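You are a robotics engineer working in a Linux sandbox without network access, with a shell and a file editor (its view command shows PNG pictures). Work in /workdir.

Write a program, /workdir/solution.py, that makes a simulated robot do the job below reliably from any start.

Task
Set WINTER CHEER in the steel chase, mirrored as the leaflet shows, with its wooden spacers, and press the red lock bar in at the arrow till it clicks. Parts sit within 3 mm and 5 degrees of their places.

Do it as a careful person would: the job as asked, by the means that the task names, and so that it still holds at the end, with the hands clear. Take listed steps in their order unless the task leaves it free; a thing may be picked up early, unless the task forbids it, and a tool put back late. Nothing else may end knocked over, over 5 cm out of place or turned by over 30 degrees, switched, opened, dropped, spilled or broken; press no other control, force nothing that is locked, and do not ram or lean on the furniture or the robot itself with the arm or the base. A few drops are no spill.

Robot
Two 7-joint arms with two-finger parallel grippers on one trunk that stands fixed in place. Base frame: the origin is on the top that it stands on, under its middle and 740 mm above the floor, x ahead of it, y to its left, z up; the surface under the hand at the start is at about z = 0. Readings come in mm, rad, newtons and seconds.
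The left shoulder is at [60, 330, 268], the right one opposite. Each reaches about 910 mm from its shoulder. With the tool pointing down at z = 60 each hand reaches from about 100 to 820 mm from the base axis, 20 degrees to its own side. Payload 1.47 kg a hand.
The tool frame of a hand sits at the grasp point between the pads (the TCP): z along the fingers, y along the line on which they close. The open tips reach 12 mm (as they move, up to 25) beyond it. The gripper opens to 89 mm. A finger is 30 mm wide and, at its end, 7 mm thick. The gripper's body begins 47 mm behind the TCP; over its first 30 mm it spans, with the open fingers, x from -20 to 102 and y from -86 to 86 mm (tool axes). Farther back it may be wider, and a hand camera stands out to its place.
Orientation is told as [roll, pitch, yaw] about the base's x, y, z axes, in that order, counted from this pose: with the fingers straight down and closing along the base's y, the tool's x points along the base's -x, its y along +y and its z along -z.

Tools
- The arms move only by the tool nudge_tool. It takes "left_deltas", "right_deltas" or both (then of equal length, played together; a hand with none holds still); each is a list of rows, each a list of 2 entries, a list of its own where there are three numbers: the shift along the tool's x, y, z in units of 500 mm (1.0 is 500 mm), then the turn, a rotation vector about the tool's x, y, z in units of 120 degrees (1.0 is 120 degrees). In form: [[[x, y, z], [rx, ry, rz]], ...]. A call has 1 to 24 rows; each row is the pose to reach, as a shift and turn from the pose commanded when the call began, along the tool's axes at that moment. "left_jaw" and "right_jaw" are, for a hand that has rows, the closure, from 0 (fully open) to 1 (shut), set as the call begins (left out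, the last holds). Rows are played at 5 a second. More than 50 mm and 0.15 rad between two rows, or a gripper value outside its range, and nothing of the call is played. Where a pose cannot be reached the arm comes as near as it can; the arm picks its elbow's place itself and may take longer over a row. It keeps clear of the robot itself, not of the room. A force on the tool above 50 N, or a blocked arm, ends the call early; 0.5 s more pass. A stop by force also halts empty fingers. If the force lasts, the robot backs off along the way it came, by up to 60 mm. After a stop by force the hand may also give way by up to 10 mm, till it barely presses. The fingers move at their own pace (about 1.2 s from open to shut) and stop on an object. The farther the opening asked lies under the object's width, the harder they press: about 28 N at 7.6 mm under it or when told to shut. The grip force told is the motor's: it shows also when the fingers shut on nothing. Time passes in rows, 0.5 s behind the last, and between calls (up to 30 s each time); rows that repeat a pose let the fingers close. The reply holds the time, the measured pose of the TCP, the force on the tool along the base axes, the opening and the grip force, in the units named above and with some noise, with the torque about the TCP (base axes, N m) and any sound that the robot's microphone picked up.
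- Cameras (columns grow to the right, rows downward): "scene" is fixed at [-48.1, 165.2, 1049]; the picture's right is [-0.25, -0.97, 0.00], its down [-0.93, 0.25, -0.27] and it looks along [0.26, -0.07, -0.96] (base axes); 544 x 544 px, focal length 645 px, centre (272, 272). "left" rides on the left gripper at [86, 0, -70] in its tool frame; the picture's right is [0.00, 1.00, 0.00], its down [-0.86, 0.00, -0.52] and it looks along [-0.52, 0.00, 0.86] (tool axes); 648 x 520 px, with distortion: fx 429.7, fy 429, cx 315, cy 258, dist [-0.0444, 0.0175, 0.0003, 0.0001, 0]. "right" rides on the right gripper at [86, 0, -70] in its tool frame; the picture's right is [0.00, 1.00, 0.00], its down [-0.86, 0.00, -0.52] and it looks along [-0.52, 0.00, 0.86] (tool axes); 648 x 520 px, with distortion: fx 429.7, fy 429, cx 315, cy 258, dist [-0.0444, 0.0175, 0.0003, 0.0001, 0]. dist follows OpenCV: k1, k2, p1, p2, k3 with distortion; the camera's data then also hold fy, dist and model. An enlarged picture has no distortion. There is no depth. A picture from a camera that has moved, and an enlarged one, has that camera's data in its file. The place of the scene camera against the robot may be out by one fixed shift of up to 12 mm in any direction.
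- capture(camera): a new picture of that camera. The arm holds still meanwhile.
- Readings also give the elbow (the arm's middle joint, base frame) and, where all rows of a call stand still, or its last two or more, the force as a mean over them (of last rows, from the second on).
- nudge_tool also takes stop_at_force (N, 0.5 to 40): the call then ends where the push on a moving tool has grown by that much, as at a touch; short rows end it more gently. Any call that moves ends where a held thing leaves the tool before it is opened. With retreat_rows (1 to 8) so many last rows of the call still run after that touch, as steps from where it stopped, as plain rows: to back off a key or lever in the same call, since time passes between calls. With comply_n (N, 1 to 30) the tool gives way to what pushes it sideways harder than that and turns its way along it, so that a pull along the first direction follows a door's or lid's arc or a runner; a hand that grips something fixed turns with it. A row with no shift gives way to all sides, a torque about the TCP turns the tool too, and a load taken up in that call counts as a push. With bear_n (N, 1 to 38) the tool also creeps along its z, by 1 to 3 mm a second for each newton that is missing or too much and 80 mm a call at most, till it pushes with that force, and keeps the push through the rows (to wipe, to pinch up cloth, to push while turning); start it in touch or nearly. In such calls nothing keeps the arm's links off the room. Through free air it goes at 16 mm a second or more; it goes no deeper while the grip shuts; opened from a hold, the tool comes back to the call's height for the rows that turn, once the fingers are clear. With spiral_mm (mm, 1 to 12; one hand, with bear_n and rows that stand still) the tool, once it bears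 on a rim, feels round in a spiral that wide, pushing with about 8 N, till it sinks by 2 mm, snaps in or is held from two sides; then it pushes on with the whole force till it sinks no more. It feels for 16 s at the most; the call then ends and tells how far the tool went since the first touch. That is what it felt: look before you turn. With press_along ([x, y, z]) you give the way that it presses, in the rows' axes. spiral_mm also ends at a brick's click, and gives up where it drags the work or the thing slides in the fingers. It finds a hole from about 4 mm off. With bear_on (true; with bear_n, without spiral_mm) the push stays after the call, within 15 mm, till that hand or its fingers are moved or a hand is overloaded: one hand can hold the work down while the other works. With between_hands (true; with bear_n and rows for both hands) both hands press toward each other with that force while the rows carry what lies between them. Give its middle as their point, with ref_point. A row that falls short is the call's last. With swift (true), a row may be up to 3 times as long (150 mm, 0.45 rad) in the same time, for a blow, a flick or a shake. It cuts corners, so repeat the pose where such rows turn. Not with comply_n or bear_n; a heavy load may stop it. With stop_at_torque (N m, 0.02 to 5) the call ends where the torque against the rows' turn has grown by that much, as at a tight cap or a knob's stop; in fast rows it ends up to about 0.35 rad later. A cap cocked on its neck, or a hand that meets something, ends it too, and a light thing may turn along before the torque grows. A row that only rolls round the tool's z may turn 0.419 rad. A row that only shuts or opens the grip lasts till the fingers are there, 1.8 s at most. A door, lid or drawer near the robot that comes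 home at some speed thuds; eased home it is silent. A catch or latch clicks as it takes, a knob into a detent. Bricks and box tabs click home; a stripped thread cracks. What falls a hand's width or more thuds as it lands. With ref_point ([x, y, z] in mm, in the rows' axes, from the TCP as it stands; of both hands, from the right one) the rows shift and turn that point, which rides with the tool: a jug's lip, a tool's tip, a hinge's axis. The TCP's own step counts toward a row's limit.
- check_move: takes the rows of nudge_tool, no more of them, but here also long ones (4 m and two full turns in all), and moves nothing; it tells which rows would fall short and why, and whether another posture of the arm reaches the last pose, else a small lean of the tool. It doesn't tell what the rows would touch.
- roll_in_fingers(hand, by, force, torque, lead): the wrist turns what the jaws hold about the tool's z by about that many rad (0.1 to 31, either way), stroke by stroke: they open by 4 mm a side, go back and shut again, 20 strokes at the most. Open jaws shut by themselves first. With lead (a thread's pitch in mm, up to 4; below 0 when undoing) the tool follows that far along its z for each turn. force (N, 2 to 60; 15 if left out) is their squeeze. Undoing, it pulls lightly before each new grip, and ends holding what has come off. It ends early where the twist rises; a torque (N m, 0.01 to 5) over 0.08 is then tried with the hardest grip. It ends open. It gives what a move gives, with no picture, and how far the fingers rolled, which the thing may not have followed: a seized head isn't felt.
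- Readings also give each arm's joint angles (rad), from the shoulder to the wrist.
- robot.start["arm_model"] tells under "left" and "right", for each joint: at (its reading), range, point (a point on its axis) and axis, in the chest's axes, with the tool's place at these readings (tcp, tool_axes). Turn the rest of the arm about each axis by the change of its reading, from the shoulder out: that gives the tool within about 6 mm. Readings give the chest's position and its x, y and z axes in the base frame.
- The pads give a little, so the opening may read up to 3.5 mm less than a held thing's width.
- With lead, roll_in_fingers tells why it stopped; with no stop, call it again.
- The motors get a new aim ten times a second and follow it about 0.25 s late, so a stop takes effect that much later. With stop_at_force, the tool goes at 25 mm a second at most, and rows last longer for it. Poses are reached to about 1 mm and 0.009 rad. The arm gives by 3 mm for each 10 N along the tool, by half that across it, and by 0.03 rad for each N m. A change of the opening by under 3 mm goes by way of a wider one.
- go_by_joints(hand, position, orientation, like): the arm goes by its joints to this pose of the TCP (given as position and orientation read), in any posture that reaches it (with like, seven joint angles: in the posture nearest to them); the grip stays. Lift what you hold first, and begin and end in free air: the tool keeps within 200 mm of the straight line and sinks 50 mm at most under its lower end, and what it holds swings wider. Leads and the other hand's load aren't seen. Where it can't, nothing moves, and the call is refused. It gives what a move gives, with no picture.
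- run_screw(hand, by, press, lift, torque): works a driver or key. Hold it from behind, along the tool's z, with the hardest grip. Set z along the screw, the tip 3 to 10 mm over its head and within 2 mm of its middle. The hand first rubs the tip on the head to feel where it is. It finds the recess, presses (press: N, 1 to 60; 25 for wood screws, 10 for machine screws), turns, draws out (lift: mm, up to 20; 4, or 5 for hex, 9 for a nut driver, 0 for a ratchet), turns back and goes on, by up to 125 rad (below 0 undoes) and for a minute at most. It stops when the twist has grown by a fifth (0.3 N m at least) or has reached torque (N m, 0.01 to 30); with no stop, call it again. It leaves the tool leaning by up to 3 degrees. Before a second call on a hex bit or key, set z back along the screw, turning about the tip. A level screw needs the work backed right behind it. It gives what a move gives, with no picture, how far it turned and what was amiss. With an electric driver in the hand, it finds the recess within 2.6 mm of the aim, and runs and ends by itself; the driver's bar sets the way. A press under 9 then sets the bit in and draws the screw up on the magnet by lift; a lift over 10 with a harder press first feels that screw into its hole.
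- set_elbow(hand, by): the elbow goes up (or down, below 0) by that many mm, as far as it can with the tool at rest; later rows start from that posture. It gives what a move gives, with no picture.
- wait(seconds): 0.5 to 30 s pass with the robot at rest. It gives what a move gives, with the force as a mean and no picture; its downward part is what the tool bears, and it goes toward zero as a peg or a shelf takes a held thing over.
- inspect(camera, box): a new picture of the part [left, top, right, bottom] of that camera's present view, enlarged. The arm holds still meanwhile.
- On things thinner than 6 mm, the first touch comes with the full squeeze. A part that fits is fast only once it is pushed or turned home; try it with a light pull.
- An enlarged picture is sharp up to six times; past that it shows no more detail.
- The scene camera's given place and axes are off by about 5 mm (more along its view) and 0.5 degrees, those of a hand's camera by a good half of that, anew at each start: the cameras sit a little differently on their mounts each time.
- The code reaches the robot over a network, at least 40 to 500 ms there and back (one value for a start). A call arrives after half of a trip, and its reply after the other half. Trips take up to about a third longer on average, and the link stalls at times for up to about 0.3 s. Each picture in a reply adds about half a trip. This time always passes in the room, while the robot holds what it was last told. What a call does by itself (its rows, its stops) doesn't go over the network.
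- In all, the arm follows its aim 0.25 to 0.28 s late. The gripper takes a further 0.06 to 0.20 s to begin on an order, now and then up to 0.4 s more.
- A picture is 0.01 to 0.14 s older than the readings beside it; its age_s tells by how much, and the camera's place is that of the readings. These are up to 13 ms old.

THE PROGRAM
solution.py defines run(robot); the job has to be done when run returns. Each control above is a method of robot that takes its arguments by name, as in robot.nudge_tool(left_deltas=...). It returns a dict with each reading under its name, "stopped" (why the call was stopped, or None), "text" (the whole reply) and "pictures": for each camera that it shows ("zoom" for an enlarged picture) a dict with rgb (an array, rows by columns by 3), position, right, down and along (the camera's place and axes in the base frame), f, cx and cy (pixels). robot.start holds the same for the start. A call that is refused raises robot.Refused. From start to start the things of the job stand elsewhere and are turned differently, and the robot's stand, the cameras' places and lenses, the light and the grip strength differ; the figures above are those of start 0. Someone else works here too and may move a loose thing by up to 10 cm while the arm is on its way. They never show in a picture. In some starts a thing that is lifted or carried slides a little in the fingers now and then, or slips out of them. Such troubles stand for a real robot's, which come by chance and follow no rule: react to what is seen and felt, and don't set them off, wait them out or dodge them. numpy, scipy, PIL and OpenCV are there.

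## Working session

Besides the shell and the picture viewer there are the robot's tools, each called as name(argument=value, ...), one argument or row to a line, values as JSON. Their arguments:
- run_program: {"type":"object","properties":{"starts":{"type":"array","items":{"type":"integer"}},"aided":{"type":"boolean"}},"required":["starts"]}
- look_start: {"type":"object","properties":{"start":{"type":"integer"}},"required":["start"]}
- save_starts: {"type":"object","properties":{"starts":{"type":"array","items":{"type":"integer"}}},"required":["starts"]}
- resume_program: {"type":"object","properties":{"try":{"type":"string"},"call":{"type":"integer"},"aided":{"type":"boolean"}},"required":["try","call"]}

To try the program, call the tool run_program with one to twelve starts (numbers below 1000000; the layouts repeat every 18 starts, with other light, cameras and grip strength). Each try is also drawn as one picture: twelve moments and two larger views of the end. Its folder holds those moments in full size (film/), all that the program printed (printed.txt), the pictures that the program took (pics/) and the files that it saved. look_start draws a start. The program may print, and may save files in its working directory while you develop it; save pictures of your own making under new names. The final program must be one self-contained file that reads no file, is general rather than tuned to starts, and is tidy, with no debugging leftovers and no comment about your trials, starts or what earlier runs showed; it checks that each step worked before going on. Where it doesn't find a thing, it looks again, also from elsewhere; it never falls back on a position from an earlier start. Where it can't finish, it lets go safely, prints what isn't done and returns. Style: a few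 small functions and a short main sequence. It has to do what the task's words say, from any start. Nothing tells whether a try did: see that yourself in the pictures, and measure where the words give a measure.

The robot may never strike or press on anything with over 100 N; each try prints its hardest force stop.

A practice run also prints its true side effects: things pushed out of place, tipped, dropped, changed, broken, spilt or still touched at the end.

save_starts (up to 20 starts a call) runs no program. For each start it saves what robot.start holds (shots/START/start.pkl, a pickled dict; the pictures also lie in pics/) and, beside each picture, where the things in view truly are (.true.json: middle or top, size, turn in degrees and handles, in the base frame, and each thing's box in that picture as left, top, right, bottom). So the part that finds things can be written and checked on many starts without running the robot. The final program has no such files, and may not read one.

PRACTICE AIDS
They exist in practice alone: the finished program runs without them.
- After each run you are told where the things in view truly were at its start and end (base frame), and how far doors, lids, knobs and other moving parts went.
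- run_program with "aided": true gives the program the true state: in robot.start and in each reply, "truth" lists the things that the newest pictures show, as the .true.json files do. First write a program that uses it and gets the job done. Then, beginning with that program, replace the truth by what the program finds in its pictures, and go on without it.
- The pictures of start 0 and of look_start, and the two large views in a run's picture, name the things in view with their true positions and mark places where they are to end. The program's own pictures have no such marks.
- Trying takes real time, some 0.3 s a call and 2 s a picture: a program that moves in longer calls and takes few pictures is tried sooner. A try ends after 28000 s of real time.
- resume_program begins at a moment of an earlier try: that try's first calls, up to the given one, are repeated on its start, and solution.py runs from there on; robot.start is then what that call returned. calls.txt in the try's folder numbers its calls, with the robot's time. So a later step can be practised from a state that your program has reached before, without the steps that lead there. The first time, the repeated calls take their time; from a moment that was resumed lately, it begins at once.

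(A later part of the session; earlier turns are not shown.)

View /workdir/my/a.png

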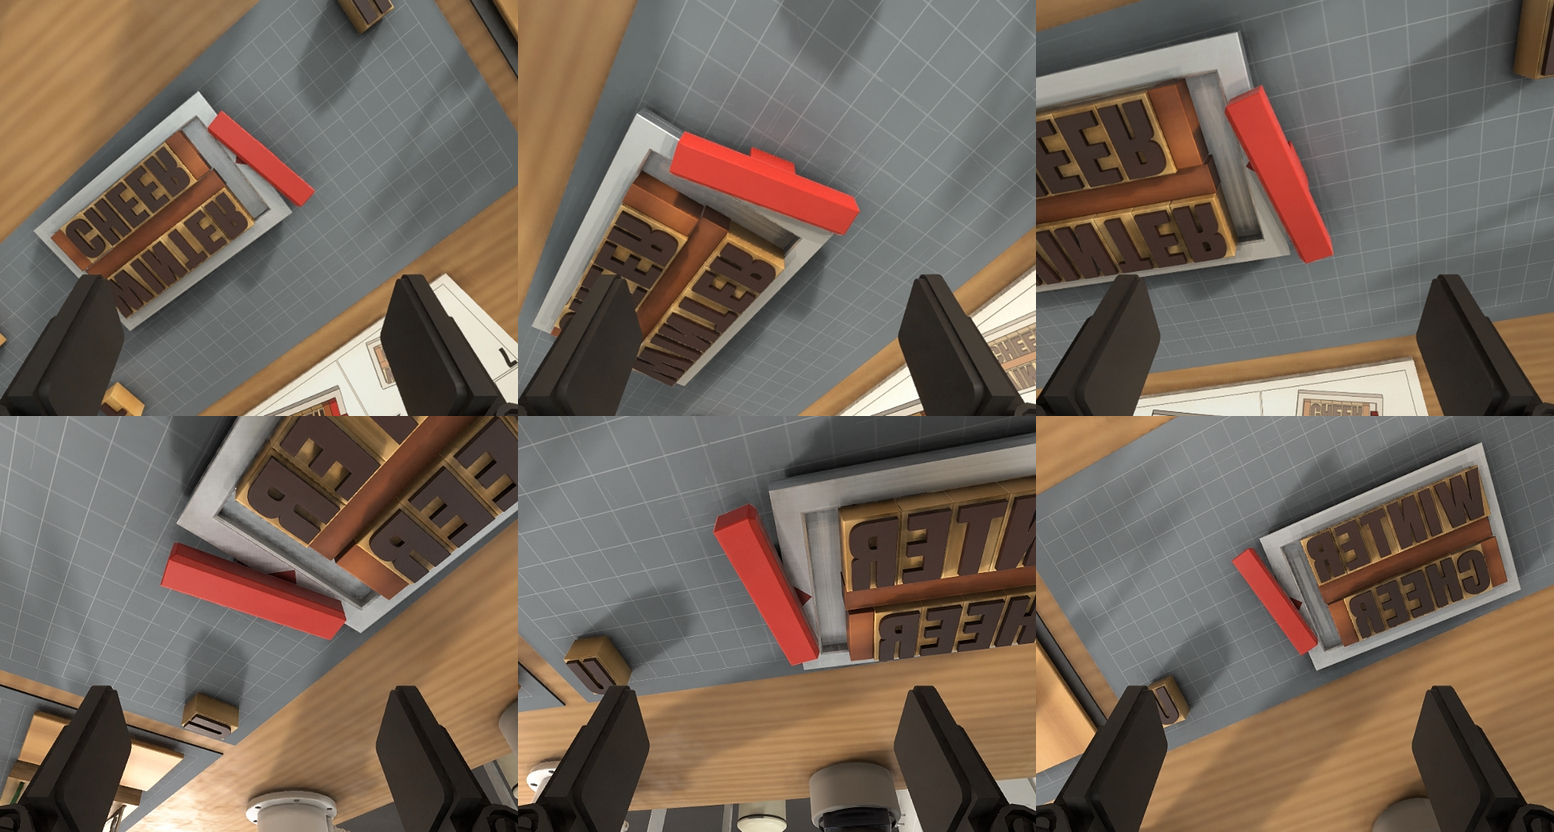

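```bash
cd /workdir/src; wc -l *.py; cat mk.sh mkc.sh; cat a_head.py b_shapes.py
```

```text
  103 a_head.py
  178 b_shapes.py
  274 c_arm.py
  221 d_view.py
  316 e_find.py
  184 f_plan.py
  141 g_hand.py
  246 h_job.py
   27 x_chaos.py
    7 x_find.py
   32 x_probe.py
   33 x_refuse.py
   34 x_shapes.py
   33 x_survey.py
   28 z_debug.py
 1857 total
#!/bin/bash
cd /workdir/src; ./build.sh [a-w]_*.py z_debug.py; cd ..; python3 -c "import solution"
#!/bin/bash
# mkc.sh P U0 U1 TILT SEED
cd /workdir/src; ./build.sh [a-w]_*.py z_debug.py x_chaos.py; cd ..; echo "CHAOS_P, CHAOS_U, CHAOS_TILT, CHAOS_SEED = $1, ($2, $3), $4, $5" >> solution.py; python3 -c "import solution"
"""Set WINTER CHEER in the steel chase and lock it with the red bar.

Lengths are in mm and angles in rad. A pose is a 4 x 4 matrix in the base frame.
"""
import collections
import contextlib
import functools
import heapq
import itertools
import re
from dataclasses import dataclass, field, replace

import cv2
import numpy as np
from scipy import ndimage
from scipy.spatial.transform import Rotation

RANDOM = np.random.default_rng(0)


class Trouble(Exception):
    """A step did not work out."""


class NotFound(Trouble):
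    """A part was not seen anywhere."""


# ---------------------------------------------------------------- geometry

X, Y, Z = range(3)


def turn(axis, angle):
    """Pose (or array of poses) turned about one coordinate axis."""
    angle = np.asarray(angle, float)
    i, j = (axis + 1) % 3, (axis + 2) % 3
    pose = np.zeros(angle.shape + (4, 4))
    pose[..., axis, axis] = pose[..., 3, 3] = 1
    pose[..., i, i] = pose[..., j, j] = np.cos(angle)
    pose[..., j, i] = np.sin(angle)
    pose[..., i, j] = -pose[..., j, i]
    return pose


def shift(x=0.0, y=0.0, z=0.0):
    pose = np.eye(4)
    pose[:3, 3] = x, y, z
    return pose


def flat(x, y, z, yaw):
    return shift(x, y, z) @ turn(Z, yaw)


def twist(step):
    """Pose of a shift and a rotation vector."""
    pose = shift(*step[:3])
    pose[:3, :3] = cv2.Rodrigues(np.array(step[3:], float))[0]
    return pose


def untwist(pose):
    return np.r_[pose[:3, 3], Rotation.from_matrix(pose[:3, :3]).as_rotvec()]


def inv(pose):
    return np.linalg.inv(pose)


def apply(pose, points):
    points = np.asarray(points, float)
    return points @ np.swapaxes(pose[..., :3, :3], -1, -2) + (pose[:3, 3] if pose.ndim == 2 else pose[..., None, :3, 3])


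def yaw_of(pose):
    return np.arctan2(pose[1, 0], pose[0, 0])


def norm(vectors):
    return np.sqrt((vectors * vectors).sum(-1))


def grid(*axes):
    return np.stack(np.meshgrid(*axes, indexing="ij"), -1).reshape(-1, len(axes)).astype(float)


def box_distance(points, low, high):
    """Distance of points from a box, below zero inside it."""
    out = np.maximum(np.subtract(low, points), np.subtract(points, high))
    return norm(np.maximum(out, 0)) + np.minimum(out.max(-1), 0)


def box_crossed(eye, points, low, high, beyond=False):
    """Whether the line of sight to each point passes through a box before it gets there (or beyond it)."""
    rays = points - eye
    length = norm(rays)
    slope = length[:, None] / np.where(rays == 0, 1e-9, rays)
    first, second = (np.add(low, 0.05) - eye) * slope, (np.subtract(high, 0.05) - eye) * slope
    enter, leave = np.minimum(first, second).max(1), np.maximum(first, second).min(1)
    return (enter < leave) & (beyond | (enter < length))


# ---------------------------------------------------------------- the parts

GLYPHS = {  # outlines of the mirrored letters, as x y pairs; F, M and U are spares
    "W": "-18.2 19 -9.3 19 -6.8 -4.9 -4.2 19 4.2 19 6.8 -4.9 9.3 19 18.2 19 13.2 -19 2.3 -19 0 -.7 -2.3 -19 -13.2 -19",
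    "I": "-4.4 19 4.4 19 4.4 -19 -4.4 -19",
    "N": "-11.2 19 -2.4 19 -2.4 .9 2 19 11.2 19 11.2 -19 2.3 -19 2.3 .1 -2.4 -19 -11.2 -19",
    "T": "-9.9 19 9.9 19 9.9 11.8 4.5 11.8 4.5 -19 -4.5 -19 -4.5 11.8 -9.9 11.8",
    "E": "-8.9 19 9.35 19 9.35 -19 -9.35 -19 -9.35 -11.8 .2 -11.8 .2 -2.8 -8.5 -2.8 -8.5 4.2 .2 4.2 .2 11.8 -8.9 11.8",
    "R": "11.15 19 11.15 -19 1.9 -19 1.9 -1.5 -.8 -2.1 -1.7 -4.3 -1.7 -19 -10.6 -19 -10.6 -4.8 -9.6 -1 -6.7 .9 "
         "-10.2 3.5 -11.15 8.4 -10.8 12.8 -9.4 16.5 -6.8 18.4 -3 19 | 1.9 12.1 -1.3 11.8 -2.4 8.4 -1.3 5.2 1.9 4.9",
    "C": "-11 4 -11 9 -10.3 13.4 -8.2 16.5 -4.8 18.4 0 19 4.8 18.4 8.2 16.5 10.3 13.4 11 9 11 -9 10.3 -13.4 8.2 -16.5 "
         "4.8 -18.4 0 -19 -4.8 -18.4 -8.2 -16.5 -10.3 -13.4 -11 -9 -11 -2.65 -2.25 -2.65 -2.25 -9.5 -1.6 -11.6 0 -12.3 "
         "1.6 -11.6 2.25 -9.5 2.25 9.5 1.6 11.7 0 12.4 -1.6 11.7 -2.25 9.5 -2.25 4",
    "H": "-11.2 19 -2.25 19 -2.25 5.4 2.25 5.4 2.25 19 11.2 19 11.2 -19 2.25 -19 2.25 -1.6 -2.25 -1.6 -2.25 -19 "
         "-11.2 -19",
    "F": "-9.1 19 9.1 19 9.1 -19 0 -19 0 -1.7 -8.7 -1.7 -8.7 5.5 0 5.5 0 11.7 -9.1 11.7",
    "M": "-17.85 19 -3.85 19 0 -4 3.85 19 17.85 19 17.85 -19 9.6 -19 9.6 8.3 4 -19 -4 -19 -9.6 8.3 -9.6 -19 -17.85 -19",
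    "U": "-11 19 -2.3 19 -2.3 -9.5 -1.6 -11.6 0 -12.3 1.6 -11.6 2.3 -9.5 2.3 19 11 19 11 -8 10.3 -13 8.2 -16.4 "
         "4.8 -18.4 0 -19 -4.8 -18.4 -8.2 -16.4 -10.3 -13 -11 -8"}
LETTER_LENGTH, LETTER_BODY, LETTER_HEIGHT = 42.0, 20.4, 23.0
FLOOR, RIM, POCKET = 8.0, 16.0, np.array([85.6, 51.8])  # the chase's heights, and half the size of its opening
ARROW = np.array([(-100, -12), (-88, 0), (-100, 12)])
# Weights on log R, G and B that bring out a colour.
RED, OCHRE, TAN, WHITE, WOOD = (1, -1.8, 0.8), (-1, 1.8, -0.8), (0, 1, -1), (0, 0, 1), (1, 0, -1)


def prism_edges(outline, low, high, spacing, least=0):
    """Rows of point, direction and the two face normals, along the edges of an anticlockwise outline's prism."""
    up, rows = np.array([0, 0, 1.0]), []
    corners = np.c_[outline, np.full(len(outline), low)]
    sides = np.roll(corners, -1, 0) - corners
    normals = np.cross(sides, up) / norm(sides)[:, None]
    for corner, side, normal, before in zip(corners, sides, normals, np.roll(normals, 1, 0)):
        rise = (high - low) * up
        for start, way, face in ((corner, side, -up), (corner + rise, side, up), (corner, rise, before)):
            count = max(int(norm(way) / spacing), least)
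            rows += [(start + way * (i + 0.7) / (count + 0.4), way / norm(way), normal, face) for i in range(count)]
    return np.array(rows)


class Shape:
    """A part made of boxes. Its frame stands in the middle of its foot, turned like the chase once it is set."""

    def __init__(self, name, boxes, colour, symmetric=False):
        self.name, self.boxes, self.colour, self.symmetric = name, np.array(boxes, float), colour, symmetric
        self.corners = np.concatenate([grid(*box.T) for box in self.boxes])
        self.size = np.ptp(self.corners, axis=0)
        self.solids, self.upright, self.roll = self.boxes, self, 0.0
        spacing = 1.2 + self.size.max() / 70
        self.edges = np.concatenate([prism_edges(grid(*box.T[:2])[[0, 2, 3, 1]], *box[:, Z], spacing, 9) for box in self.boxes])
        self.plan = grid(*[np.arange(-r, r + 0.1, 2 * r / round(2 * r / spacing)) for r in self.size[:2] / 2 + 4.4], [0])
        self.outside = np.min([box_distance(self.plan[:, :2], *box[:, :2]) for box in self.boxes], 0)

    def distance(self, points):
        return np.min([box_distance(points, *box) for box in self.solids], 0)

    def covers(self, eye, points, beyond=False):
        return np.any([box_crossed(eye, points, *box, beyond) for box in self.boxes], 0)

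    def pattern(self, eye):
        """Points that show the part's colour (1) and points that do not (0), seen from the eye."""
        top = (0, 0, self.size[Z])
        face, ring = self.plan[self.outside < -0.5] + top, self.plan[self.outside > 0.5]
        ring = np.r_[ring, ring + top]
        ring = ring[~self.covers(eye, ring, beyond=True)]
        return np.r_[face, ring], np.r_[np.ones(len(face)), np.zeros(len(ring))]

    def edge_weights(self, eye):
        """How much each edge point counts, seen from the eye; edges at the foot lie in shadow."""
        points = self.edges[:, 0]
        facing = np.einsum("nfi,ni->nf", self.edges[:, 2:], eye - points) > 0
        return facing.any(1) * ~self.covers(eye, points) * np.where(points[:, Z] > 0, 1, 0.3)


class Letter(Shape):
    """A tan block with a dark letter raised on it."""

    def __init__(self, name):
        outlines = [np.array(text.split(), float).reshape(-1, 2)[::-1] for text in GLYPHS[name].split("|")]
        half = np.array([max(outlines[0][:, X].max() + 2, 7), LETTER_LENGTH / 2])
        super().__init__(name, [((*-half, 0), (*half, LETTER_BODY))], TAN, symmetric=name in "IN")
        self.edges = np.concatenate([self.edges] + [prism_edges(o, LETTER_BODY, LETTER_HEIGHT, 2) for o in outlines])
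        self.ink = cv2.fillPoly(np.zeros((300, 300), np.uint8), [np.int32(o * 5 + 150.5) for o in outlines], 1)
        self.ink = cv2.erode(self.ink, np.ones((3, 3), np.uint8)) > 0
        self.plan = self.plan[self.outside < -0.5]
        self.solids = np.r_[self.boxes, [((*2 - half, LETTER_BODY), (*half - 2, LETTER_HEIGHT))]]

    def inked(self, points):
        column, row = np.clip(points[:, :2] * 5 + 150.5, 0, 299).astype(int).T
        return self.ink[row, column]

    def covers(self, eye, points, beyond=False):
        rays = (eye - points) / np.maximum(eye[Z] - points[:, 2:], 1e-3)
        behind = [self.inked(points + rays * (z - points[:, 2:])) for z in np.linspace(LETTER_BODY + 1, LETTER_HEIGHT, 3)]
        return super().covers(eye, points, beyond) | (np.any(behind, 0) & (points[:, Z] < LETTER_BODY + 1))

    def pattern(self, eye):
        dark, light = self.plan[self.inked(self.plan)] + (0, 0, LETTER_HEIGHT), self.plan + (0, 0, LETTER_BODY)
        light = light[~self.inked(light) & ~self.covers(eye, light)]
        return np.r_[light, dark], np.r_[np.ones(len(light)), np.zeros(len(dark))]

    def edge_weights(self, eye):
        points = self.edges[:, 0]
        crease = (np.einsum("nfi,ni->nf", self.edges[:, 2:], eye - points) > 0).all(1)
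        return super().edge_weights(eye) * np.where(crease, 0.5 * (points[:, Z] <= LETTER_BODY), 1)


class Chase(Shape):
    """The steel frame, known by its outer edges and its arrow."""

    def __init__(self):
        super().__init__("chase", [((-100.6, -66.8, 0), (100.6, 66.8, RIM))], WHITE)
        arrow = prism_edges(ARROW, RIM - 1, RIM + 0.2, 1.5)
        self.edges = np.r_[self.edges, arrow[arrow[:, 0, Z] > RIM]]
        self.plan, self.outside = self.plan[self.outside > -8], self.outside[self.outside > -8]

    def distance(self, points):
        return np.maximum(super().distance(points), -box_distance(points, (*-POCKET, FLOOR), (*POCKET, 1000)))


class Fallen(Shape):
    """A part that lies on another face than its foot. Rolling its +x side up brings it nearer to standing."""

    def __init__(self, upright, fall):
        boxes = np.sort(apply(fall, upright.boxes), 1).round(6)
        boxes -= (*boxes[0].mean(0)[:2], boxes[:, 0, Z].min())
        super().__init__(upright.name, boxes, RED if upright.colour == RED else OCHRE, symmetric=len(boxes) == 1)
        width, _, height = np.ptp(boxes[0], axis=0)
        self.upright, self.roll = upright, 0.0 if upright is BAR else np.arctan2(width, height) + 0.26


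@functools.cache
def fallen_shapes(shape):
    ways = {BAR: [(1, 1)], LOCK: [(1, 0), (2, 0)], SPACER: [(1, 0), (1, 1)]}.get(shape, [(1, 0), (1, 1), (2, 0)])
    return [Fallen(shape, turn(Y, tip * np.pi / 2) @ turn(Z, yaw * np.pi / 2)) for tip, yaw in ways]


LETTERS = {name: Letter(name) for name in GLYPHS}
SPACER = Shape("spacer", [((-7.4, -21, 0), (7.4, 21, 18))], RED, symmetric=True)
BAR = Shape("spacing bar", [((-77.4, -9, 0), (77.4, 9, 15))], RED, symmetric=True)
LOCK = Shape("lock bar", [((0, -51.5, 0), (16, 51.5, 20)), ((-16, -14, 8), (0, 14, 20))], RED)
CHASE = Chase()


@dataclass(eq=False)
class Part:
    shape: Shape
    pose: np.ndarray
    likeness: float = 0.0  # how well its pattern matched
    support: float = 0.0  # the share of its edges that were found

    @property
    def score(self):
        return (self.likeness + self.support) / 2

    @property
    def top(self):
        return apply(self.pose, (0, 0, self.shape.size[Z]))

    @property
    def middle(self):
        return apply(self.pose, self.shape.boxes[0].mean(0))

    @property
    def corners(self):
        return apply(self.pose, self.shape.corners)

    @property
    def outline(self):
        return apply(self.pose, self.shape.edges[:, 0])

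    def distance(self, points):
        return self.shape.distance(apply(inv(self.pose), points))

    def covers(self, eye, points, beyond=False):
        return self.shape.covers(apply(inv(self.pose), eye), apply(inv(self.pose), points), beyond)
```

```bash
cd /workdir/src; cat c_arm.py d_view.py
```

```text
# ---------------------------------------------------------------- the arms' build

DOWN = turn(Y, np.pi)
SHOULDERS = {"left": (60, 330, 268), "right": (60, -330, 268)}
JOINT_SIGNS = {"left": np.array([-1, 1, -1, 1, -1, 1, -1]), "right": np.ones(7)}
JOINT_OFFSETS = [(0, 0, 0), (0, 0, 0), (0, 0, 293), (52.5, 0, 0), (-77.5, 0, 342.5), (0, 0, 0), (-76, 0, 246.8)]
JOINT_LOW = np.array([-1.4, -1.5, -1.7, 0.6, -1.9, 0.1, -2.8])
JOINT_HIGH = np.array([2.1, 1.5, 1.9, 3.04, 1.9, 2.3, 2.8])
PARKED = np.array([1.3, 0.1, -1.3, 0.8, 0, 2.1, 0])
RAISED = np.array([0.1, -0.2, 0, 1.0, 0, 1.5, 0])
CAPSULES = [  # link, one end, other end, radius, number of spheres
    (0, (0, 0, -250), (0, 0, 0), 62, 7), (1, (0, 80, 0), (0, 80, 110), 54, 3), (1, (0, 0, 115), (0, 0, 225), 50, 3),
    (3, (0, 25, 0), (0, -80, 0), 55, 3), (3, (-40, -75, 50), (-77, -70, 100), 53, 2),
    (3, (-77, 0, 100), (-77, 0, 200), 49, 3), (4, (0, -45, -80), (0, -50, 0), 47, 3),
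    (5, (0, 0, 0), (-76, 0, 0), 49, 3), (5, (-76, 0, 45), (-76, 0, 90), 46, 2),
    (6, (0, -20, -115), (0, 20, -115), 40, 2), (6, (0, -26, -72), (0, 26, -72), 32, 3),
    (6, (-38, 0, -95), (-38, 0, -120), 24, 2), (6, (55, 0, -105), (92, 0, -80), 22, 2)]
SPHERES = [(link, np.linspace(a, b, n)) for link, a, b, _, n in CAPSULES]
RADII = np.r_[np.repeat([c[3] for c in CAPSULES], [c[4] for c in CAPSULES]), [14, 17, 16] * 2]
UPPER_ARM, ELBOW, HAND = slice(0, 13), slice(10, 21), slice(21, None)
ELBOW_PLAY = 25  # the arm picks its elbow's place itself
MAST = np.r_[[(0, 0, 25)], np.linspace((0, 0, 110), (-190, 0, 800), 20)]
MAST_RADII = np.r_[56, [24] * 20]
MAST_PLATE = (-110, -26, 86), (73, 26, 107)
FULL_OPENING = 89.0


def tip_depth(opening):
    """How far the finger tips reach beyond the TCP."""
    return np.interp(opening, [0, 17, 30, 41, 49, 58, 67, 78, 89], [24.5, 25.3, 24.9, 24, 23.1, 21.5, 19.4, 16.3, 12.2])


def link_poses(side, joints):
    angles = joints * JOINT_SIGNS[side] + [0, 0, 0, 0, 0, 0, np.pi]
    poses = [shift(*SHOULDERS[side])]
    for j, offset in enumerate(JOINT_OFFSETS):
        poses.append(poses[-1] @ shift(*offset) @ turn(Y if j % 2 else Z, angles[..., j]))
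    return poses[1:]


def arm_spheres(side, joints, opening):
    """Centres of the spheres, of RADII, that cover an arm."""
    links = link_poses(side, joints)
    tip = tip_depth(opening)
    finger = np.array([(0, 44 + opening / 3, tip - 75), (0, opening / 2 + 9, tip - 46), (0, opening / 2 + 2, tip - 17)])
    parts = SPHERES + [(6, finger), (6, finger * (1, -1, 1))]
    mirror = (1, JOINT_SIGNS[side][0], 1)
    return np.concatenate([apply(links[link], centres * mirror) for link, centres in parts], -2)


def postures(side, tool):
    """Joint angles that put the tool at this pose, sampled over the last joint's range."""
    q7, wrist, lean = grid(np.arange(-2.8, 2.8, 0.04), (1, -1), (1, -1)).T
    hand = tool @ turn(Z, -q7 - np.pi) @ inv(shift(*JOINT_OFFSETS[6]))
    reach = np.einsum("nij,ni->nj", hand[:, :3, :3], hand[:, :3, 3] - SHOULDERS[side])
    (ax, _, az), (bx, _, bz) = np.add(*JOINT_OFFSETS[2:4]), JOINT_OFFSETS[4]
    upper, lower = np.hypot(ax, az), np.hypot(bx, bz)
    with np.errstate(invalid="ignore"):
        bend = np.arccos((norm(reach) ** 2 - upper ** 2 - lower ** 2) / (2 * upper * lower))
        q4 = bend + np.arctan2(ax, az) - np.arctan2(bx, bz)
        across, along = bx + ax * np.cos(q4) - az * np.sin(q4), bz + ax * np.sin(q4) + az * np.cos(q4)
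        rx, ry, rz = reach.T
        q6 = np.arctan2(-rx, rz) + wrist * np.arccos(along / np.hypot(rx, rz))
        q5 = np.arctan2(-ry * across, (rx * np.cos(q6) + rz * np.sin(q6)) * across)
        arm = hand @ turn(Y, -q6) @ turn(Z, -q5) @ turn(Y, -q4)
        q2 = lean * np.arccos(arm[:, 2, 2])
        q1, q3 = np.arctan2(lean * arm[:, 1, 2], lean * arm[:, 0, 2]), np.arctan2(lean * arm[:, 2, 1], -lean * arm[:, 2, 0])
        joints = (np.c_[q1, q2, q3, q4, q5, q6, q7] * JOINT_SIGNS[side] + np.pi) % (2 * np.pi) - np.pi
        return joints[((joints > JOINT_LOW) & (joints < JOINT_HIGH)).all(1)]


# ---------------------------------------------------------------- moving without touching

MAT_SIZE = np.array([281.0, 662.0])
LEAFLET_HEIGHT, LEAFLET_LEAN = 268, 0.51
CLUTTER = 36  # nothing that lies on the table or in the chase is higher


@dataclass
class Room:
    """What stands round the work. Until it has been seen, it is taken to be as near as it can be."""
    wall: np.ndarray = field(default_factory=lambda: shift(y=-475))  # its y points into the room
    leaflet: np.ndarray = field(default_factory=lambda: shift(400))  # the middle of its foot, x pointing behind it
    leaflet_half: float = 2000.0
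    mat: np.ndarray = field(default_factory=lambda: shift(300))

    def distance(self, points):
        depth, along, height = np.moveaxis(apply(inv(self.leaflet), points), -1, 0)
        face = np.maximum(height * np.sin(LEAFLET_LEAN) - depth * np.cos(LEAFLET_LEAN), height - LEAFLET_HEIGHT)
        leaflet = box_distance(np.stack([face, along], -1), (-1e4, -self.leaflet_half), (0, self.leaflet_half))
        next_place = box_distance(apply(inv(self.mat), points), (-150, MAT_SIZE[Y] / 2 + 160, 0), (500, 2000, 270))
        back_wall = 200 - depth
        return np.minimum.reduce([apply(inv(self.wall), points)[..., Y], leaflet, next_place, back_wall])

    def ground(self, points):
        """Height of the mat or of the bare table under points."""
        return np.where((abs(apply(inv(self.mat), points)[..., :2]) < MAT_SIZE / 2).all(-1), 0.0, -2.0)


def sphere_gap(centres, radii, others, other_radii):
    gaps = norm(centres[..., :, None, :] - others[..., None, :, :]) - radii[:, None] - other_radii
    return gaps.min((-1, -2))


class Arm:
    """One arm with its gripper, camera and latest readings."""

    def __init__(self, robot, side, room):
        self.robot, self.side, self.room = robot, side, room
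        self.other = None
        self.load = np.zeros((0, 3))  # corners of what it holds, in the tool's frame
        self.camera_fix = np.zeros(7)
        self.read(robot.start)

    def read(self, reply, commanded=None):
        self.reply = reply
        self.tool = shift(*reply[self.side + "_position"])
        self.tool[:3, :3] = Rotation.from_euler("xyz", reply[self.side + "_orientation"]).as_matrix() @ DOWN[:3, :3]
        self.joints = np.array(reply[self.side + "_joint angles"])
        self.force = np.array(reply[self.side + "_ft_force"])  #DEBUG
        self.opening, self.squeeze = reply[self.side + "_width"], reply[self.side + "_grip_force"]
        reached = commanded is not None and not reply["stopped"] and norm(untwist(inv(commanded) @ self.tool)) < 3
        self.commanded = commanded if reached else self.tool

    def spheres(self):
        return arm_spheres(self.side, self.joints, self.opening)

    def clearance(self, joints, opening=None, other_joints=PARKED):
        """Least gap to the room and to the robot itself, for each row of joint angles."""
        own = arm_spheres(self.side, joints, self.opening if opening is None else opening)
        others = np.r_[arm_spheres(self.other.side, other_joints, FULL_OPENING), MAST]
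        body = np.concatenate([own, apply(link_poses(self.side, joints)[6], self.load)], -2)
        radii = np.r_[RADII, np.full(len(self.load), 2)]
        fixed = np.minimum(self.room.distance(body), box_distance(body, *MAST_PLATE))
        fixed[:, ELBOW] -= ELBOW_PLAY
        return np.minimum.reduce([
            (fixed - radii).min(-1), (own[:, 7:-6, Z] - RADII[7:-6]).min(-1) - CLUTTER + 8,
            sphere_gap(body, radii, others, np.r_[RADII, MAST_RADII]),
            sphere_gap(own[:, HAND], RADII[HAND], own[:, UPPER_ARM], RADII[UPPER_ARM])])

    def best_posture(self, tools, opening=None, like=None):
        """Cost and joint angles of the best posture for the first of some nearby tool poses, or None."""
        joints = postures(self.side, tools[0])
        cost = joints ** 2 @ (0.15, 0.1, 0.25, 0, 0.25, 0, 0.05) + (0 if like is None else norm(joints - like) ** 2)
        order = np.argsort(cost)[:70]
        joints, cost, gap = joints[order], cost[order], np.inf
        for tool in tools:
            there = postures(self.side, tool)
            if not len(joints) or not len(there):
                return None
            steps = norm(joints[:, None] - there)
            gap = np.minimum(gap, np.where(steps.min(1) < 0.9, self.clearance(there[steps.argmin(1)], opening), -1))
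        cost = np.where(gap > 7, cost + np.maximum(30 - gap, 0) / 10, np.inf)
        return (cost.min(), joints[cost.argmin()]) if np.isfinite(cost.min()) else None

    def lowest(self, joints):
        """Height of the lowest finger tip or held corner."""
        reach = self.opening / 2 + 7
        tips = grid((-15, 15), (-reach, reach), [tip_depth(self.opening)])
        return apply(link_poses(self.side, joints)[6], np.r_[tips, self.load])[..., Z].min(-1)

    def stages(self, start, goal):
        """Postures along a leg, so close that the arm goes straight from each to the next. A load stays low."""
        first, middle, last = link_poses(self.side, np.linspace(start, goal, 3))[6]
        bulge = norm((middle - (first + last) / 2)[:3, 3] * (1, 1, 2))
        count = 1 + int(np.sqrt(bulge / (14 if len(self.load) else 90)))
        way = np.linspace(start, goal, count + 1)
        for i in range(1, count) if len(self.load) else ():
            tool, line = link_poses(self.side, way[i])[6], first + (last - first) * i / count
            tool[:3, :3] = Rotation.align_vectors(line[:3, Z], tool[:3, Z])[0].as_matrix() @ tool[:3, :3]
            for pull in (1, (0, 0, 1)):
                if found := self.best_posture([shift(*(line - tool)[:3, 3] * pull) @ tool], like=way[i]):
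                    way[i] = found[1]
                    break
        return way

    def leg_is_free(self, start, goal):
        pairs = itertools.pairwise(self.stages(start, goal))
        way = np.concatenate([np.linspace(a, b, 4 + int(abs(b - a).max() / 0.06)) for a, b in pairs])
        gap, low = self.clearance(way, other_joints=self.other.joints), self.lowest(way)
        return gap.min() > min(12, gap[0], gap[-1]) - 1.5 and low.min() > min(CLUTTER + 2, low[0], low[-1]) - 2

    def detours(self, goal):
        """Postures by way of which the goal may be reached, each with a cost for its height."""
        middle = (self.joints + goal) / 2
        ends = [link_poses(self.side, joints)[6] for joints in (self.joints, middle, goal)]
        ends[1][Z, 3] = (ends[0][Z, 3] + ends[2][Z, 3]) / 2
        for (like, tool), rise in itertools.product(zip((self.joints, middle, goal), ends), (8, 70, 200)):
            hub = tool.copy()
            hub[:2, 3] = 290, SHOULDERS[self.side][Y] / 6
            for pose in (tool, hub):
                found = self.best_posture([shift(z=rise) @ pose], like=like)
                if found:
                    yield found[1], rise / 100
        yield np.r_[RAISED[:6], middle[6]], 4

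    def route(self, goal):
        """Postures to pass, joined by free straight legs in joint space."""
        if self.leg_is_free(self.joints, goal):
            return [goal]
        nodes = [(self.joints, 0), (goal, 0), *self.detours(goal)]
        queue, reached = [(0, 0, [0])], set()
        while queue:
            _, cost, way = heapq.heappop(queue)
            here = nodes[way[-1]][0]
            if way[-1] in reached or (len(way) > 1 and not self.leg_is_free(nodes[way[-2]][0], here)):
                continue
            if way[-1] == 1:
                return [nodes[i][0] for i in way[1:]]
            reached.add(way[-1])
            for i, (joints, toll) in enumerate(nodes):
                further = cost + norm(joints - here) + toll + 0.3
                heapq.heappush(queue, (further + norm(goal - joints), further, way + [i]))
        raise Trouble(f"the {self.side} arm has no free way")

    def run_leg(self, goal):
        for joints in self.stages(self.joints, goal)[1:]:
            tool = link_poses(self.side, joints)[6]
            angles = Rotation.from_matrix((tool @ DOWN)[:3, :3]).as_euler("xyz")
            try:
                self.read(self.robot.go_by_joints(hand=self.side, position=tool[:3, 3].tolist(),
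                                                  orientation=angles.tolist(), like=joints.tolist()), tool)
            except self.robot.Refused as refusal:
                raise Trouble(f"the {self.side} arm cannot go there: {refusal}") from None
            log('leg', self.side, self.reply['clock'], ps(self.tool), 'off', abs(joints - self.joints).max(), 'err', self.tool[:3, 3] - tool[:3, 3], 'w', self.opening, extra(self.reply))  #DEBUG
            if self.reply["stopped"]:
                raise Trouble(self.reply["stopped"])

    def park(self):
        if abs(self.joints - PARKED).max() > 0.6:
            for joints in self.route(PARKED):
                self.run_leg(joints)

    def travel(self, goal):
        """Move through free air to a posture, with the other arm out of the way."""
        self.other.park()
        for joints in self.route(goal):
            self.run_leg(joints)

    def nudge(self, step, row_length=20.0, rest=0, opening=None, **options):
        """Shift and turn the tool by a step in its own axes. Tells whether it got there."""
        count = int(np.clip(np.ceil(max(norm(step[:3]) / row_length, norm(step[3:]) / 0.1)), 1, 24 - rest))
        unit = np.reshape(step, (2, 3)) / [[500], [np.radians(120)]]
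        options[self.side + "_deltas"] = [(unit * min((i + 1) / count, 1)).tolist() for i in range(count + rest)]
        if opening is not None:
            options[self.side + "_jaw"] = float(np.clip(1 - opening / FULL_OPENING, 0, 1))
        self.read(self.robot.nudge_tool(**options), self.commanded @ twist(step))
        log('nudge', self.side, self.reply['clock'], step[:3], '->', ps(self.tool), 'err', self.tool[:3, 3] - self.commanded[:3, 3], 'F', self.force, 'w', self.opening, self.reply[self.side + '_grip_force'], extra(self.reply))  #DEBUG
        return self.commanded is not self.tool

    def move(self, tool, **options):
        """Move the tool straight to a nearby pose."""
        return self.nudge(untwist(inv(self.commanded) @ tool), **options)

    def rise(self):
        """Lift the hand straight up until it is above everything on the table."""
        if (missing := CLUTTER + 6 - self.lowest(self.joints)) > 2:
            self.move(shift(z=missing) @ self.commanded, row_length=12)

    def set_opening(self, opening):
        if abs(opening - self.opening) > 1:
            self.nudge(np.zeros(6), rest=2, opening=opening)

    def picture(self, box=None):
        """A new view from the hand's camera, enlarged to a box if one is given."""
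        if box is None:
            reply = self.robot.capture(camera=self.side)
        else:
            reply = self.robot.inspect(camera=self.side, box=[int(edge) for edge in box])
        view = View(reply["pictures"][self.side if box is None else "zoom"], self)
        keep(view, reply)  #DEBUG
        return view


# ---------------------------------------------------------------- pictures

CAMERA = shift(86, 0, -70) @ turn(Y, -0.5432) @ turn(Z, np.pi / 2)  # a hand camera in its tool's frame
FOCAL, CENTRE, PICTURE = 429.5, np.array([315, 258]), np.array([648, 520])
SHADE, CONTRAST = 0.6, 0.05  # the share of brightness that edges disregard, and the change that makes a clear edge


class View:
    """A picture of a hand camera, with where the camera and the robot were."""

    def __init__(self, picture, arm):
        self.raw, self.side, self.fix = picture, arm.side, np.array(arm.camera_fix)  #DEBUG
        self.rgb = np.ascontiguousarray(picture["rgb"])
        self.tool, self.opening = arm.tool.copy(), arm.opening
        axes = Rotation.from_matrix(np.transpose([picture[key] for key in ("right", "down", "along")]))
        self.tool[:3, :3] = axes.as_matrix() @ CAMERA[:3, :3].T
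        self.robot = np.r_[arm.spheres(), arm.other.spheres()]
        self.told_focal = np.array([picture["f"], picture.get("fy", picture["f"])])
        self.centre = np.array([picture["cx"], picture["cy"]]) - 0.5
        self.radial = picture.get("dist", (0, 0))[:2]
        self.correct(arm.camera_fix)

    def correct(self, fix):
        """Apply a calibration: the camera's shift and turn on its mount, and the error of its focal length."""
        self.camera = self.tool @ CAMERA @ twist(fix[:6])
        self.eye, self.focal = self.camera[:3, 3], self.told_focal * (1 + fix[6])

    def pixels(self, points):
        local = (points - self.eye) @ self.camera[:3, :3]
        ray = local[..., :2] / np.maximum(local[..., 2:], 1e-3)
        square = np.minimum((ray * ray).sum(-1, keepdims=True), 4)
        return ray * (1 + square * (self.radial[0] + square * self.radial[1])) * self.focal + self.centre

    def point(self, pixels, height):
        """Where the rays through pixels are at this height."""
        ray = (pixels - self.centre) / self.focal
        square = (ray * ray).sum(-1, keepdims=True)
        ray = ray / (1 + square * (self.radial[0] + square * self.radial[1]))
        ray = np.concatenate([ray, np.ones_like(square)], -1) @ self.camera[:3, :3].T
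        return self.eye + ray * (height - self.eye[Z]) / ray[..., 2:]

    def scale(self, point):
        """Pixels to the mm at a point."""
        return self.focal[0] / max((point - self.eye) @ self.camera[:3, Z], 30)

    def shows(self, points, parts=()):
        """Which points lie in the picture and are hidden neither by the fingers nor by these parts."""
        pixels = self.pixels(points)
        seen = ((pixels > 2) & (pixels < np.array(self.rgb.shape[1::-1]) - 3)).all(1)
        finger = np.array([(-17, self.opening / 2 + 1.5, -60), (17, self.opening / 2 + 17, tip_depth(self.opening) + 1)])
        for box in (finger, np.sort(finger * (1, -1, 1), 0)):
            seen &= ~box_crossed(apply(inv(self.tool), self.eye), apply(inv(self.tool), points), *box)
        for part in parts:
            if part.distance(points).min() < 40:
                seen &= ~part.covers(self.eye, points)
        return seen

    def levels(self, sigma):
        """The logarithm of the blurred picture."""
        return np.log(cv2.GaussianBlur(self.rgb.astype(np.float32), (0, 0), sigma) + 12)

    def colour(self, weights, sigma):
        return self.levels(sigma) @ np.float32(weights)


def sample(image, pixels):
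    pixels = np.clip(pixels, -1e4, 1e4).astype(np.float32)
    return cv2.remap(image, pixels[..., 0], pixels[..., 1], cv2.INTER_LINEAR, borderMode=cv2.BORDER_REPLICATE)


def blur_for(pixels):
    """One of a few blur widths, suited to samples that many pixels apart."""
    return 0.6 * 1.5 ** max(round(np.log(pixels * 0.8) / np.log(1.5)), 0)


def match(view, shape, pose, reach=0.0, step=1.5, others=()):
    """The part shifted across the table, by up to reach, to where its pattern matches best."""
    points, labels = shape.pattern(apply(inv(pose), view.eye))
    points = apply(pose, points)
    seen = view.shows(points, others)
    for other in others:
        if other.shape.colour == shape.colour == RED:
            unmistaken = seen & ((labels > 0) | ~other.covers(view.eye, points, beyond=True))
            seen = unmistaken if unmistaken[labels == 0].sum() >= 15 else seen
    if seen @ labels <= labels.sum() / 2 or seen[labels == 0].sum() < 8:
        return Part(shape, pose)
    points, labels, middle = points[seen], labels[seen] - labels[seen].mean(), points.mean(0)
    steps = np.arange(-(reach // step), reach // step + 1) * step
    shifts = grid(steps, steps, [0])
    pixels = view.pixels(points) + (view.pixels(middle + shifts) - view.pixels(middle))[:, None]
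    values = sample(view.colour(shape.colour, blur_for(0.7 * step * view.scale(middle))), pixels)
    low, high = [values[:, group].mean(1, keepdims=True) for group in (labels < 0, labels > 0)]
    values = np.clip(values, low, high)
    likeness = values @ np.float32(labels) / (len(labels) * labels.std() * np.hypot(values.std(1), 0.02))
    return Part(shape, shift(*shifts[likeness.argmax()]) @ pose, likeness.max())


def edge_offsets(view, part, reach, others=()):
    """Points on a part's edges, the directions across them, how far off the picture has them, and their weights."""
    weights = part.shape.edge_weights(apply(inv(part.pose), view.eye))
    points = apply(part.pose, part.shape.edges[:, 0])
    used = (weights > 0) & view.shows(points, others)
    points, along = points[used], part.shape.edges[used, 1] @ part.pose[:3, :3].T
    across = np.cross(along, points - view.eye)
    across /= norm(across)[:, None]
    if not used.any():
        return points, across, np.zeros(0), np.zeros(0), np.zeros(0)
    scale = view.scale(points.mean(0))
    step = max(reach, 2 / scale) / 7
    places = np.arange(-8, 9)
    image = view.levels(blur_for(step * scale))
    lines = points[:, None] + places[:, None] * step * across[:, None]
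    profile = sum(sample(image, view.pixels(lines + slide * along[:, None])) for slide in (-0.6, 0, 0.6)) / 3
    profile -= SHADE * profile.mean(2, keepdims=True)
    change = norm(profile[:, 2:] - profile[:, :-2])
    best = (change * np.exp(-(places[1:-1] / 6.0) ** 2))[:, 1:-1].argmax(1)
    before, peak, after = change[np.arange(len(best))[:, None], best[:, None] + np.arange(3)].T
    fine = np.clip((after - before) / np.maximum(2 * (2 * peak - before - after), 1e-6), -1, 1)
    return points, across, (places[best + 2] + fine) * step, weights[used], np.minimum(peak / min(step * scale, 1) / CONTRAST, 1)


def twist_rows(pose, points, across):
    """How a small shift and turn in the axes of a pose moves points across their edges."""
    across = across @ pose[:3, :3]
    return np.c_[across, np.cross(apply(inv(pose), points), across)]


def robust_step(rows, offsets, weights, tolerance, freedom, pull):
    """Least-squares step that discounts outliers, drawn toward pull as far as the rows leave it open."""
    stiffness, step = 1 / np.square(freedom), np.zeros(len(freedom))
    for width in (3, 1.5, 1, 1):
        weighted = rows.T * weights / (tolerance * (1 + ((offsets - rows @ step) / (width * tolerance)) ** 2)) ** 2
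        step = np.linalg.solve(weighted @ rows + np.diag(stiffness), weighted @ offsets + stiffness * pull)
    return step


# How freely a fit may shift and turn a part, along and about its axes.
LYING, RESTING = (9, 9, 0.15, 0.006, 0.006, 0.3), (9, 9, 0.7, 0.04, 0.04, 0.3)
FREE, TUMBLED = (7, 7, 2, 0.1, 0.1, 0.2), (9, 9, 9, 0.3, 0.3, 0.3)
NEAR, FAR = (1.6, 1, 0.7), (4, 2.5, 1.6, 1, 0.7)  # how far from its edges a fit looks, round by round


def fit(view, part, freedom=LYING, reaches=FAR[1:], others=(), more_views=()):
    """The part moved so that its edges lie on those in the picture."""
    fitted, views = Part(part.shape, part.pose), [view, *more_views]
    for reach in reaches:
        edges = [edge_offsets(each, fitted, reach, others) for each in views]
        points, across, offsets, weights, contrast = map(np.concatenate, zip(*edges))
        if len(points) < 12:
            return Part(part.shape, part.pose)
        tolerance = max(0.4 * reach, 0.6 / view.scale(points.mean(0)))
        rows = twist_rows(fitted.pose, points, across)
        step = robust_step(rows, offsets, weights * contrast, tolerance, freedom, untwist(inv(fitted.pose) @ part.pose))
        fitted.pose = fitted.pose @ twist(step)
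        fitted.support = np.average((abs(offsets - rows @ step) < tolerance) * contrast, weights=weights)
    fitted.likeness = np.mean([match(each, part.shape, fitted.pose, step=0.5, others=others).likeness for each in views])
    return fitted


def best_of(parts):
    return max(parts, key=lambda part: part.score)


def relocate(view, part, others=()):
    """The best fit of a part that may have shifted or tilted a little."""
    shifted = match(view, part.shape, part.pose, 9, others=others)
    found = best_of([fit(view, part, FREE, NEAR, others)] + [fit(view, start, FREE, FAR, others) for start in (part, shifted)])
    if found.support < 0.7:
        top = shift(z=part.shape.size[Z])
        tilts = [top @ turn(axis, angle) @ inv(top) for axis in (X, Y) for angle in (-0.45, -0.2, 0.2, 0.45)]
        starts = [match(view, part.shape, shifted.pose @ tilt, 5, others=others) for tilt in tilts]
        tilted = best_of(fit(view, start, FREE, FAR, others) for start in starts)
        if tilted.score > found.score + 0.03:
            return tilted
    return found


def calibrate(views, parts):
    """The camera correction with which the parts, fitted in the first view, agree in all views."""
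    fix, freedom = np.zeros(7), np.r_[1, 1, 1, 0.003, 0.003, 0.003, 0.005, np.tile(LYING, len(parts))]
    first = [part.pose for part in parts]
    for reach in (9, 9, 6, 4, 2.5, 1.5, 1, 0.7, 0.7):
        system = []
        for view, (k, part) in itertools.product(views, enumerate(parts)):
            view.correct(fix)
            points, across, offsets, weights, contrast = edge_offsets(view, part, reach)
            rows = np.zeros((len(points), len(freedom)))
            rows[:, :6] = -twist_rows(view.camera, points, across)
            rows[:, 6] = -(rows[:, :2] * apply(inv(view.camera), points)[:, :2]).sum(1)
            rows[:, 7 + 6 * k:13 + 6 * k] = twist_rows(part.pose, points, across)
            system.append(np.c_[rows, offsets, weights * contrast])
        system = np.concatenate(system)
        pull = np.concatenate([-fix] + [untwist(inv(part.pose) @ pose) for part, pose in zip(parts, first)])
        step = robust_step(system[:, :-2], system[:, -2], system[:, -1], 0.4 * reach, freedom, pull)
        fix = fix + step[:7]
        for part, move in zip(parts, step[7:].reshape(-1, 6)):
            part.pose = part.pose @ twist(move)
    return fix, np.average(abs(system[:, -2]) < 0.3, weights=system[:, -1])


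def hidden(eye, points, centres, radii):
    """Whether one of the spheres stands between the eye and each point."""
    rays, ways = points - eye, centres - eye
    along = np.clip(rays @ ways.T / (rays * rays).sum(-1)[:, None], 0, 1)
    return (norm(along[..., None] * rays[:, None] - ways) < radii).any(1)


def in_sight(camera, spheres, points):
    """Which points a hand camera sees well: from above, past the fingers and past the robot."""
    local = apply(inv(camera), points)
    pixels = local[:, :2] / np.maximum(local[:, 2:], 1) * FOCAL + CENTRE
    rays = camera[:3, 3] - points
    seen = ((pixels > 35) & (pixels < (610, 300))).all(1) & (rays[:, Z] > 0.77 * norm(rays))
    centres, radii = np.r_[spheres, MAST, [(45, 0, 96)]], np.r_[RADII, RADII, MAST_RADII, 30] + 8
    far = norm(centres - camera[:3, 3]) > 150
    seen[seen] = ~hidden(camera[:3, 3], points[seen], centres[far], radii[far])
    return seen
```

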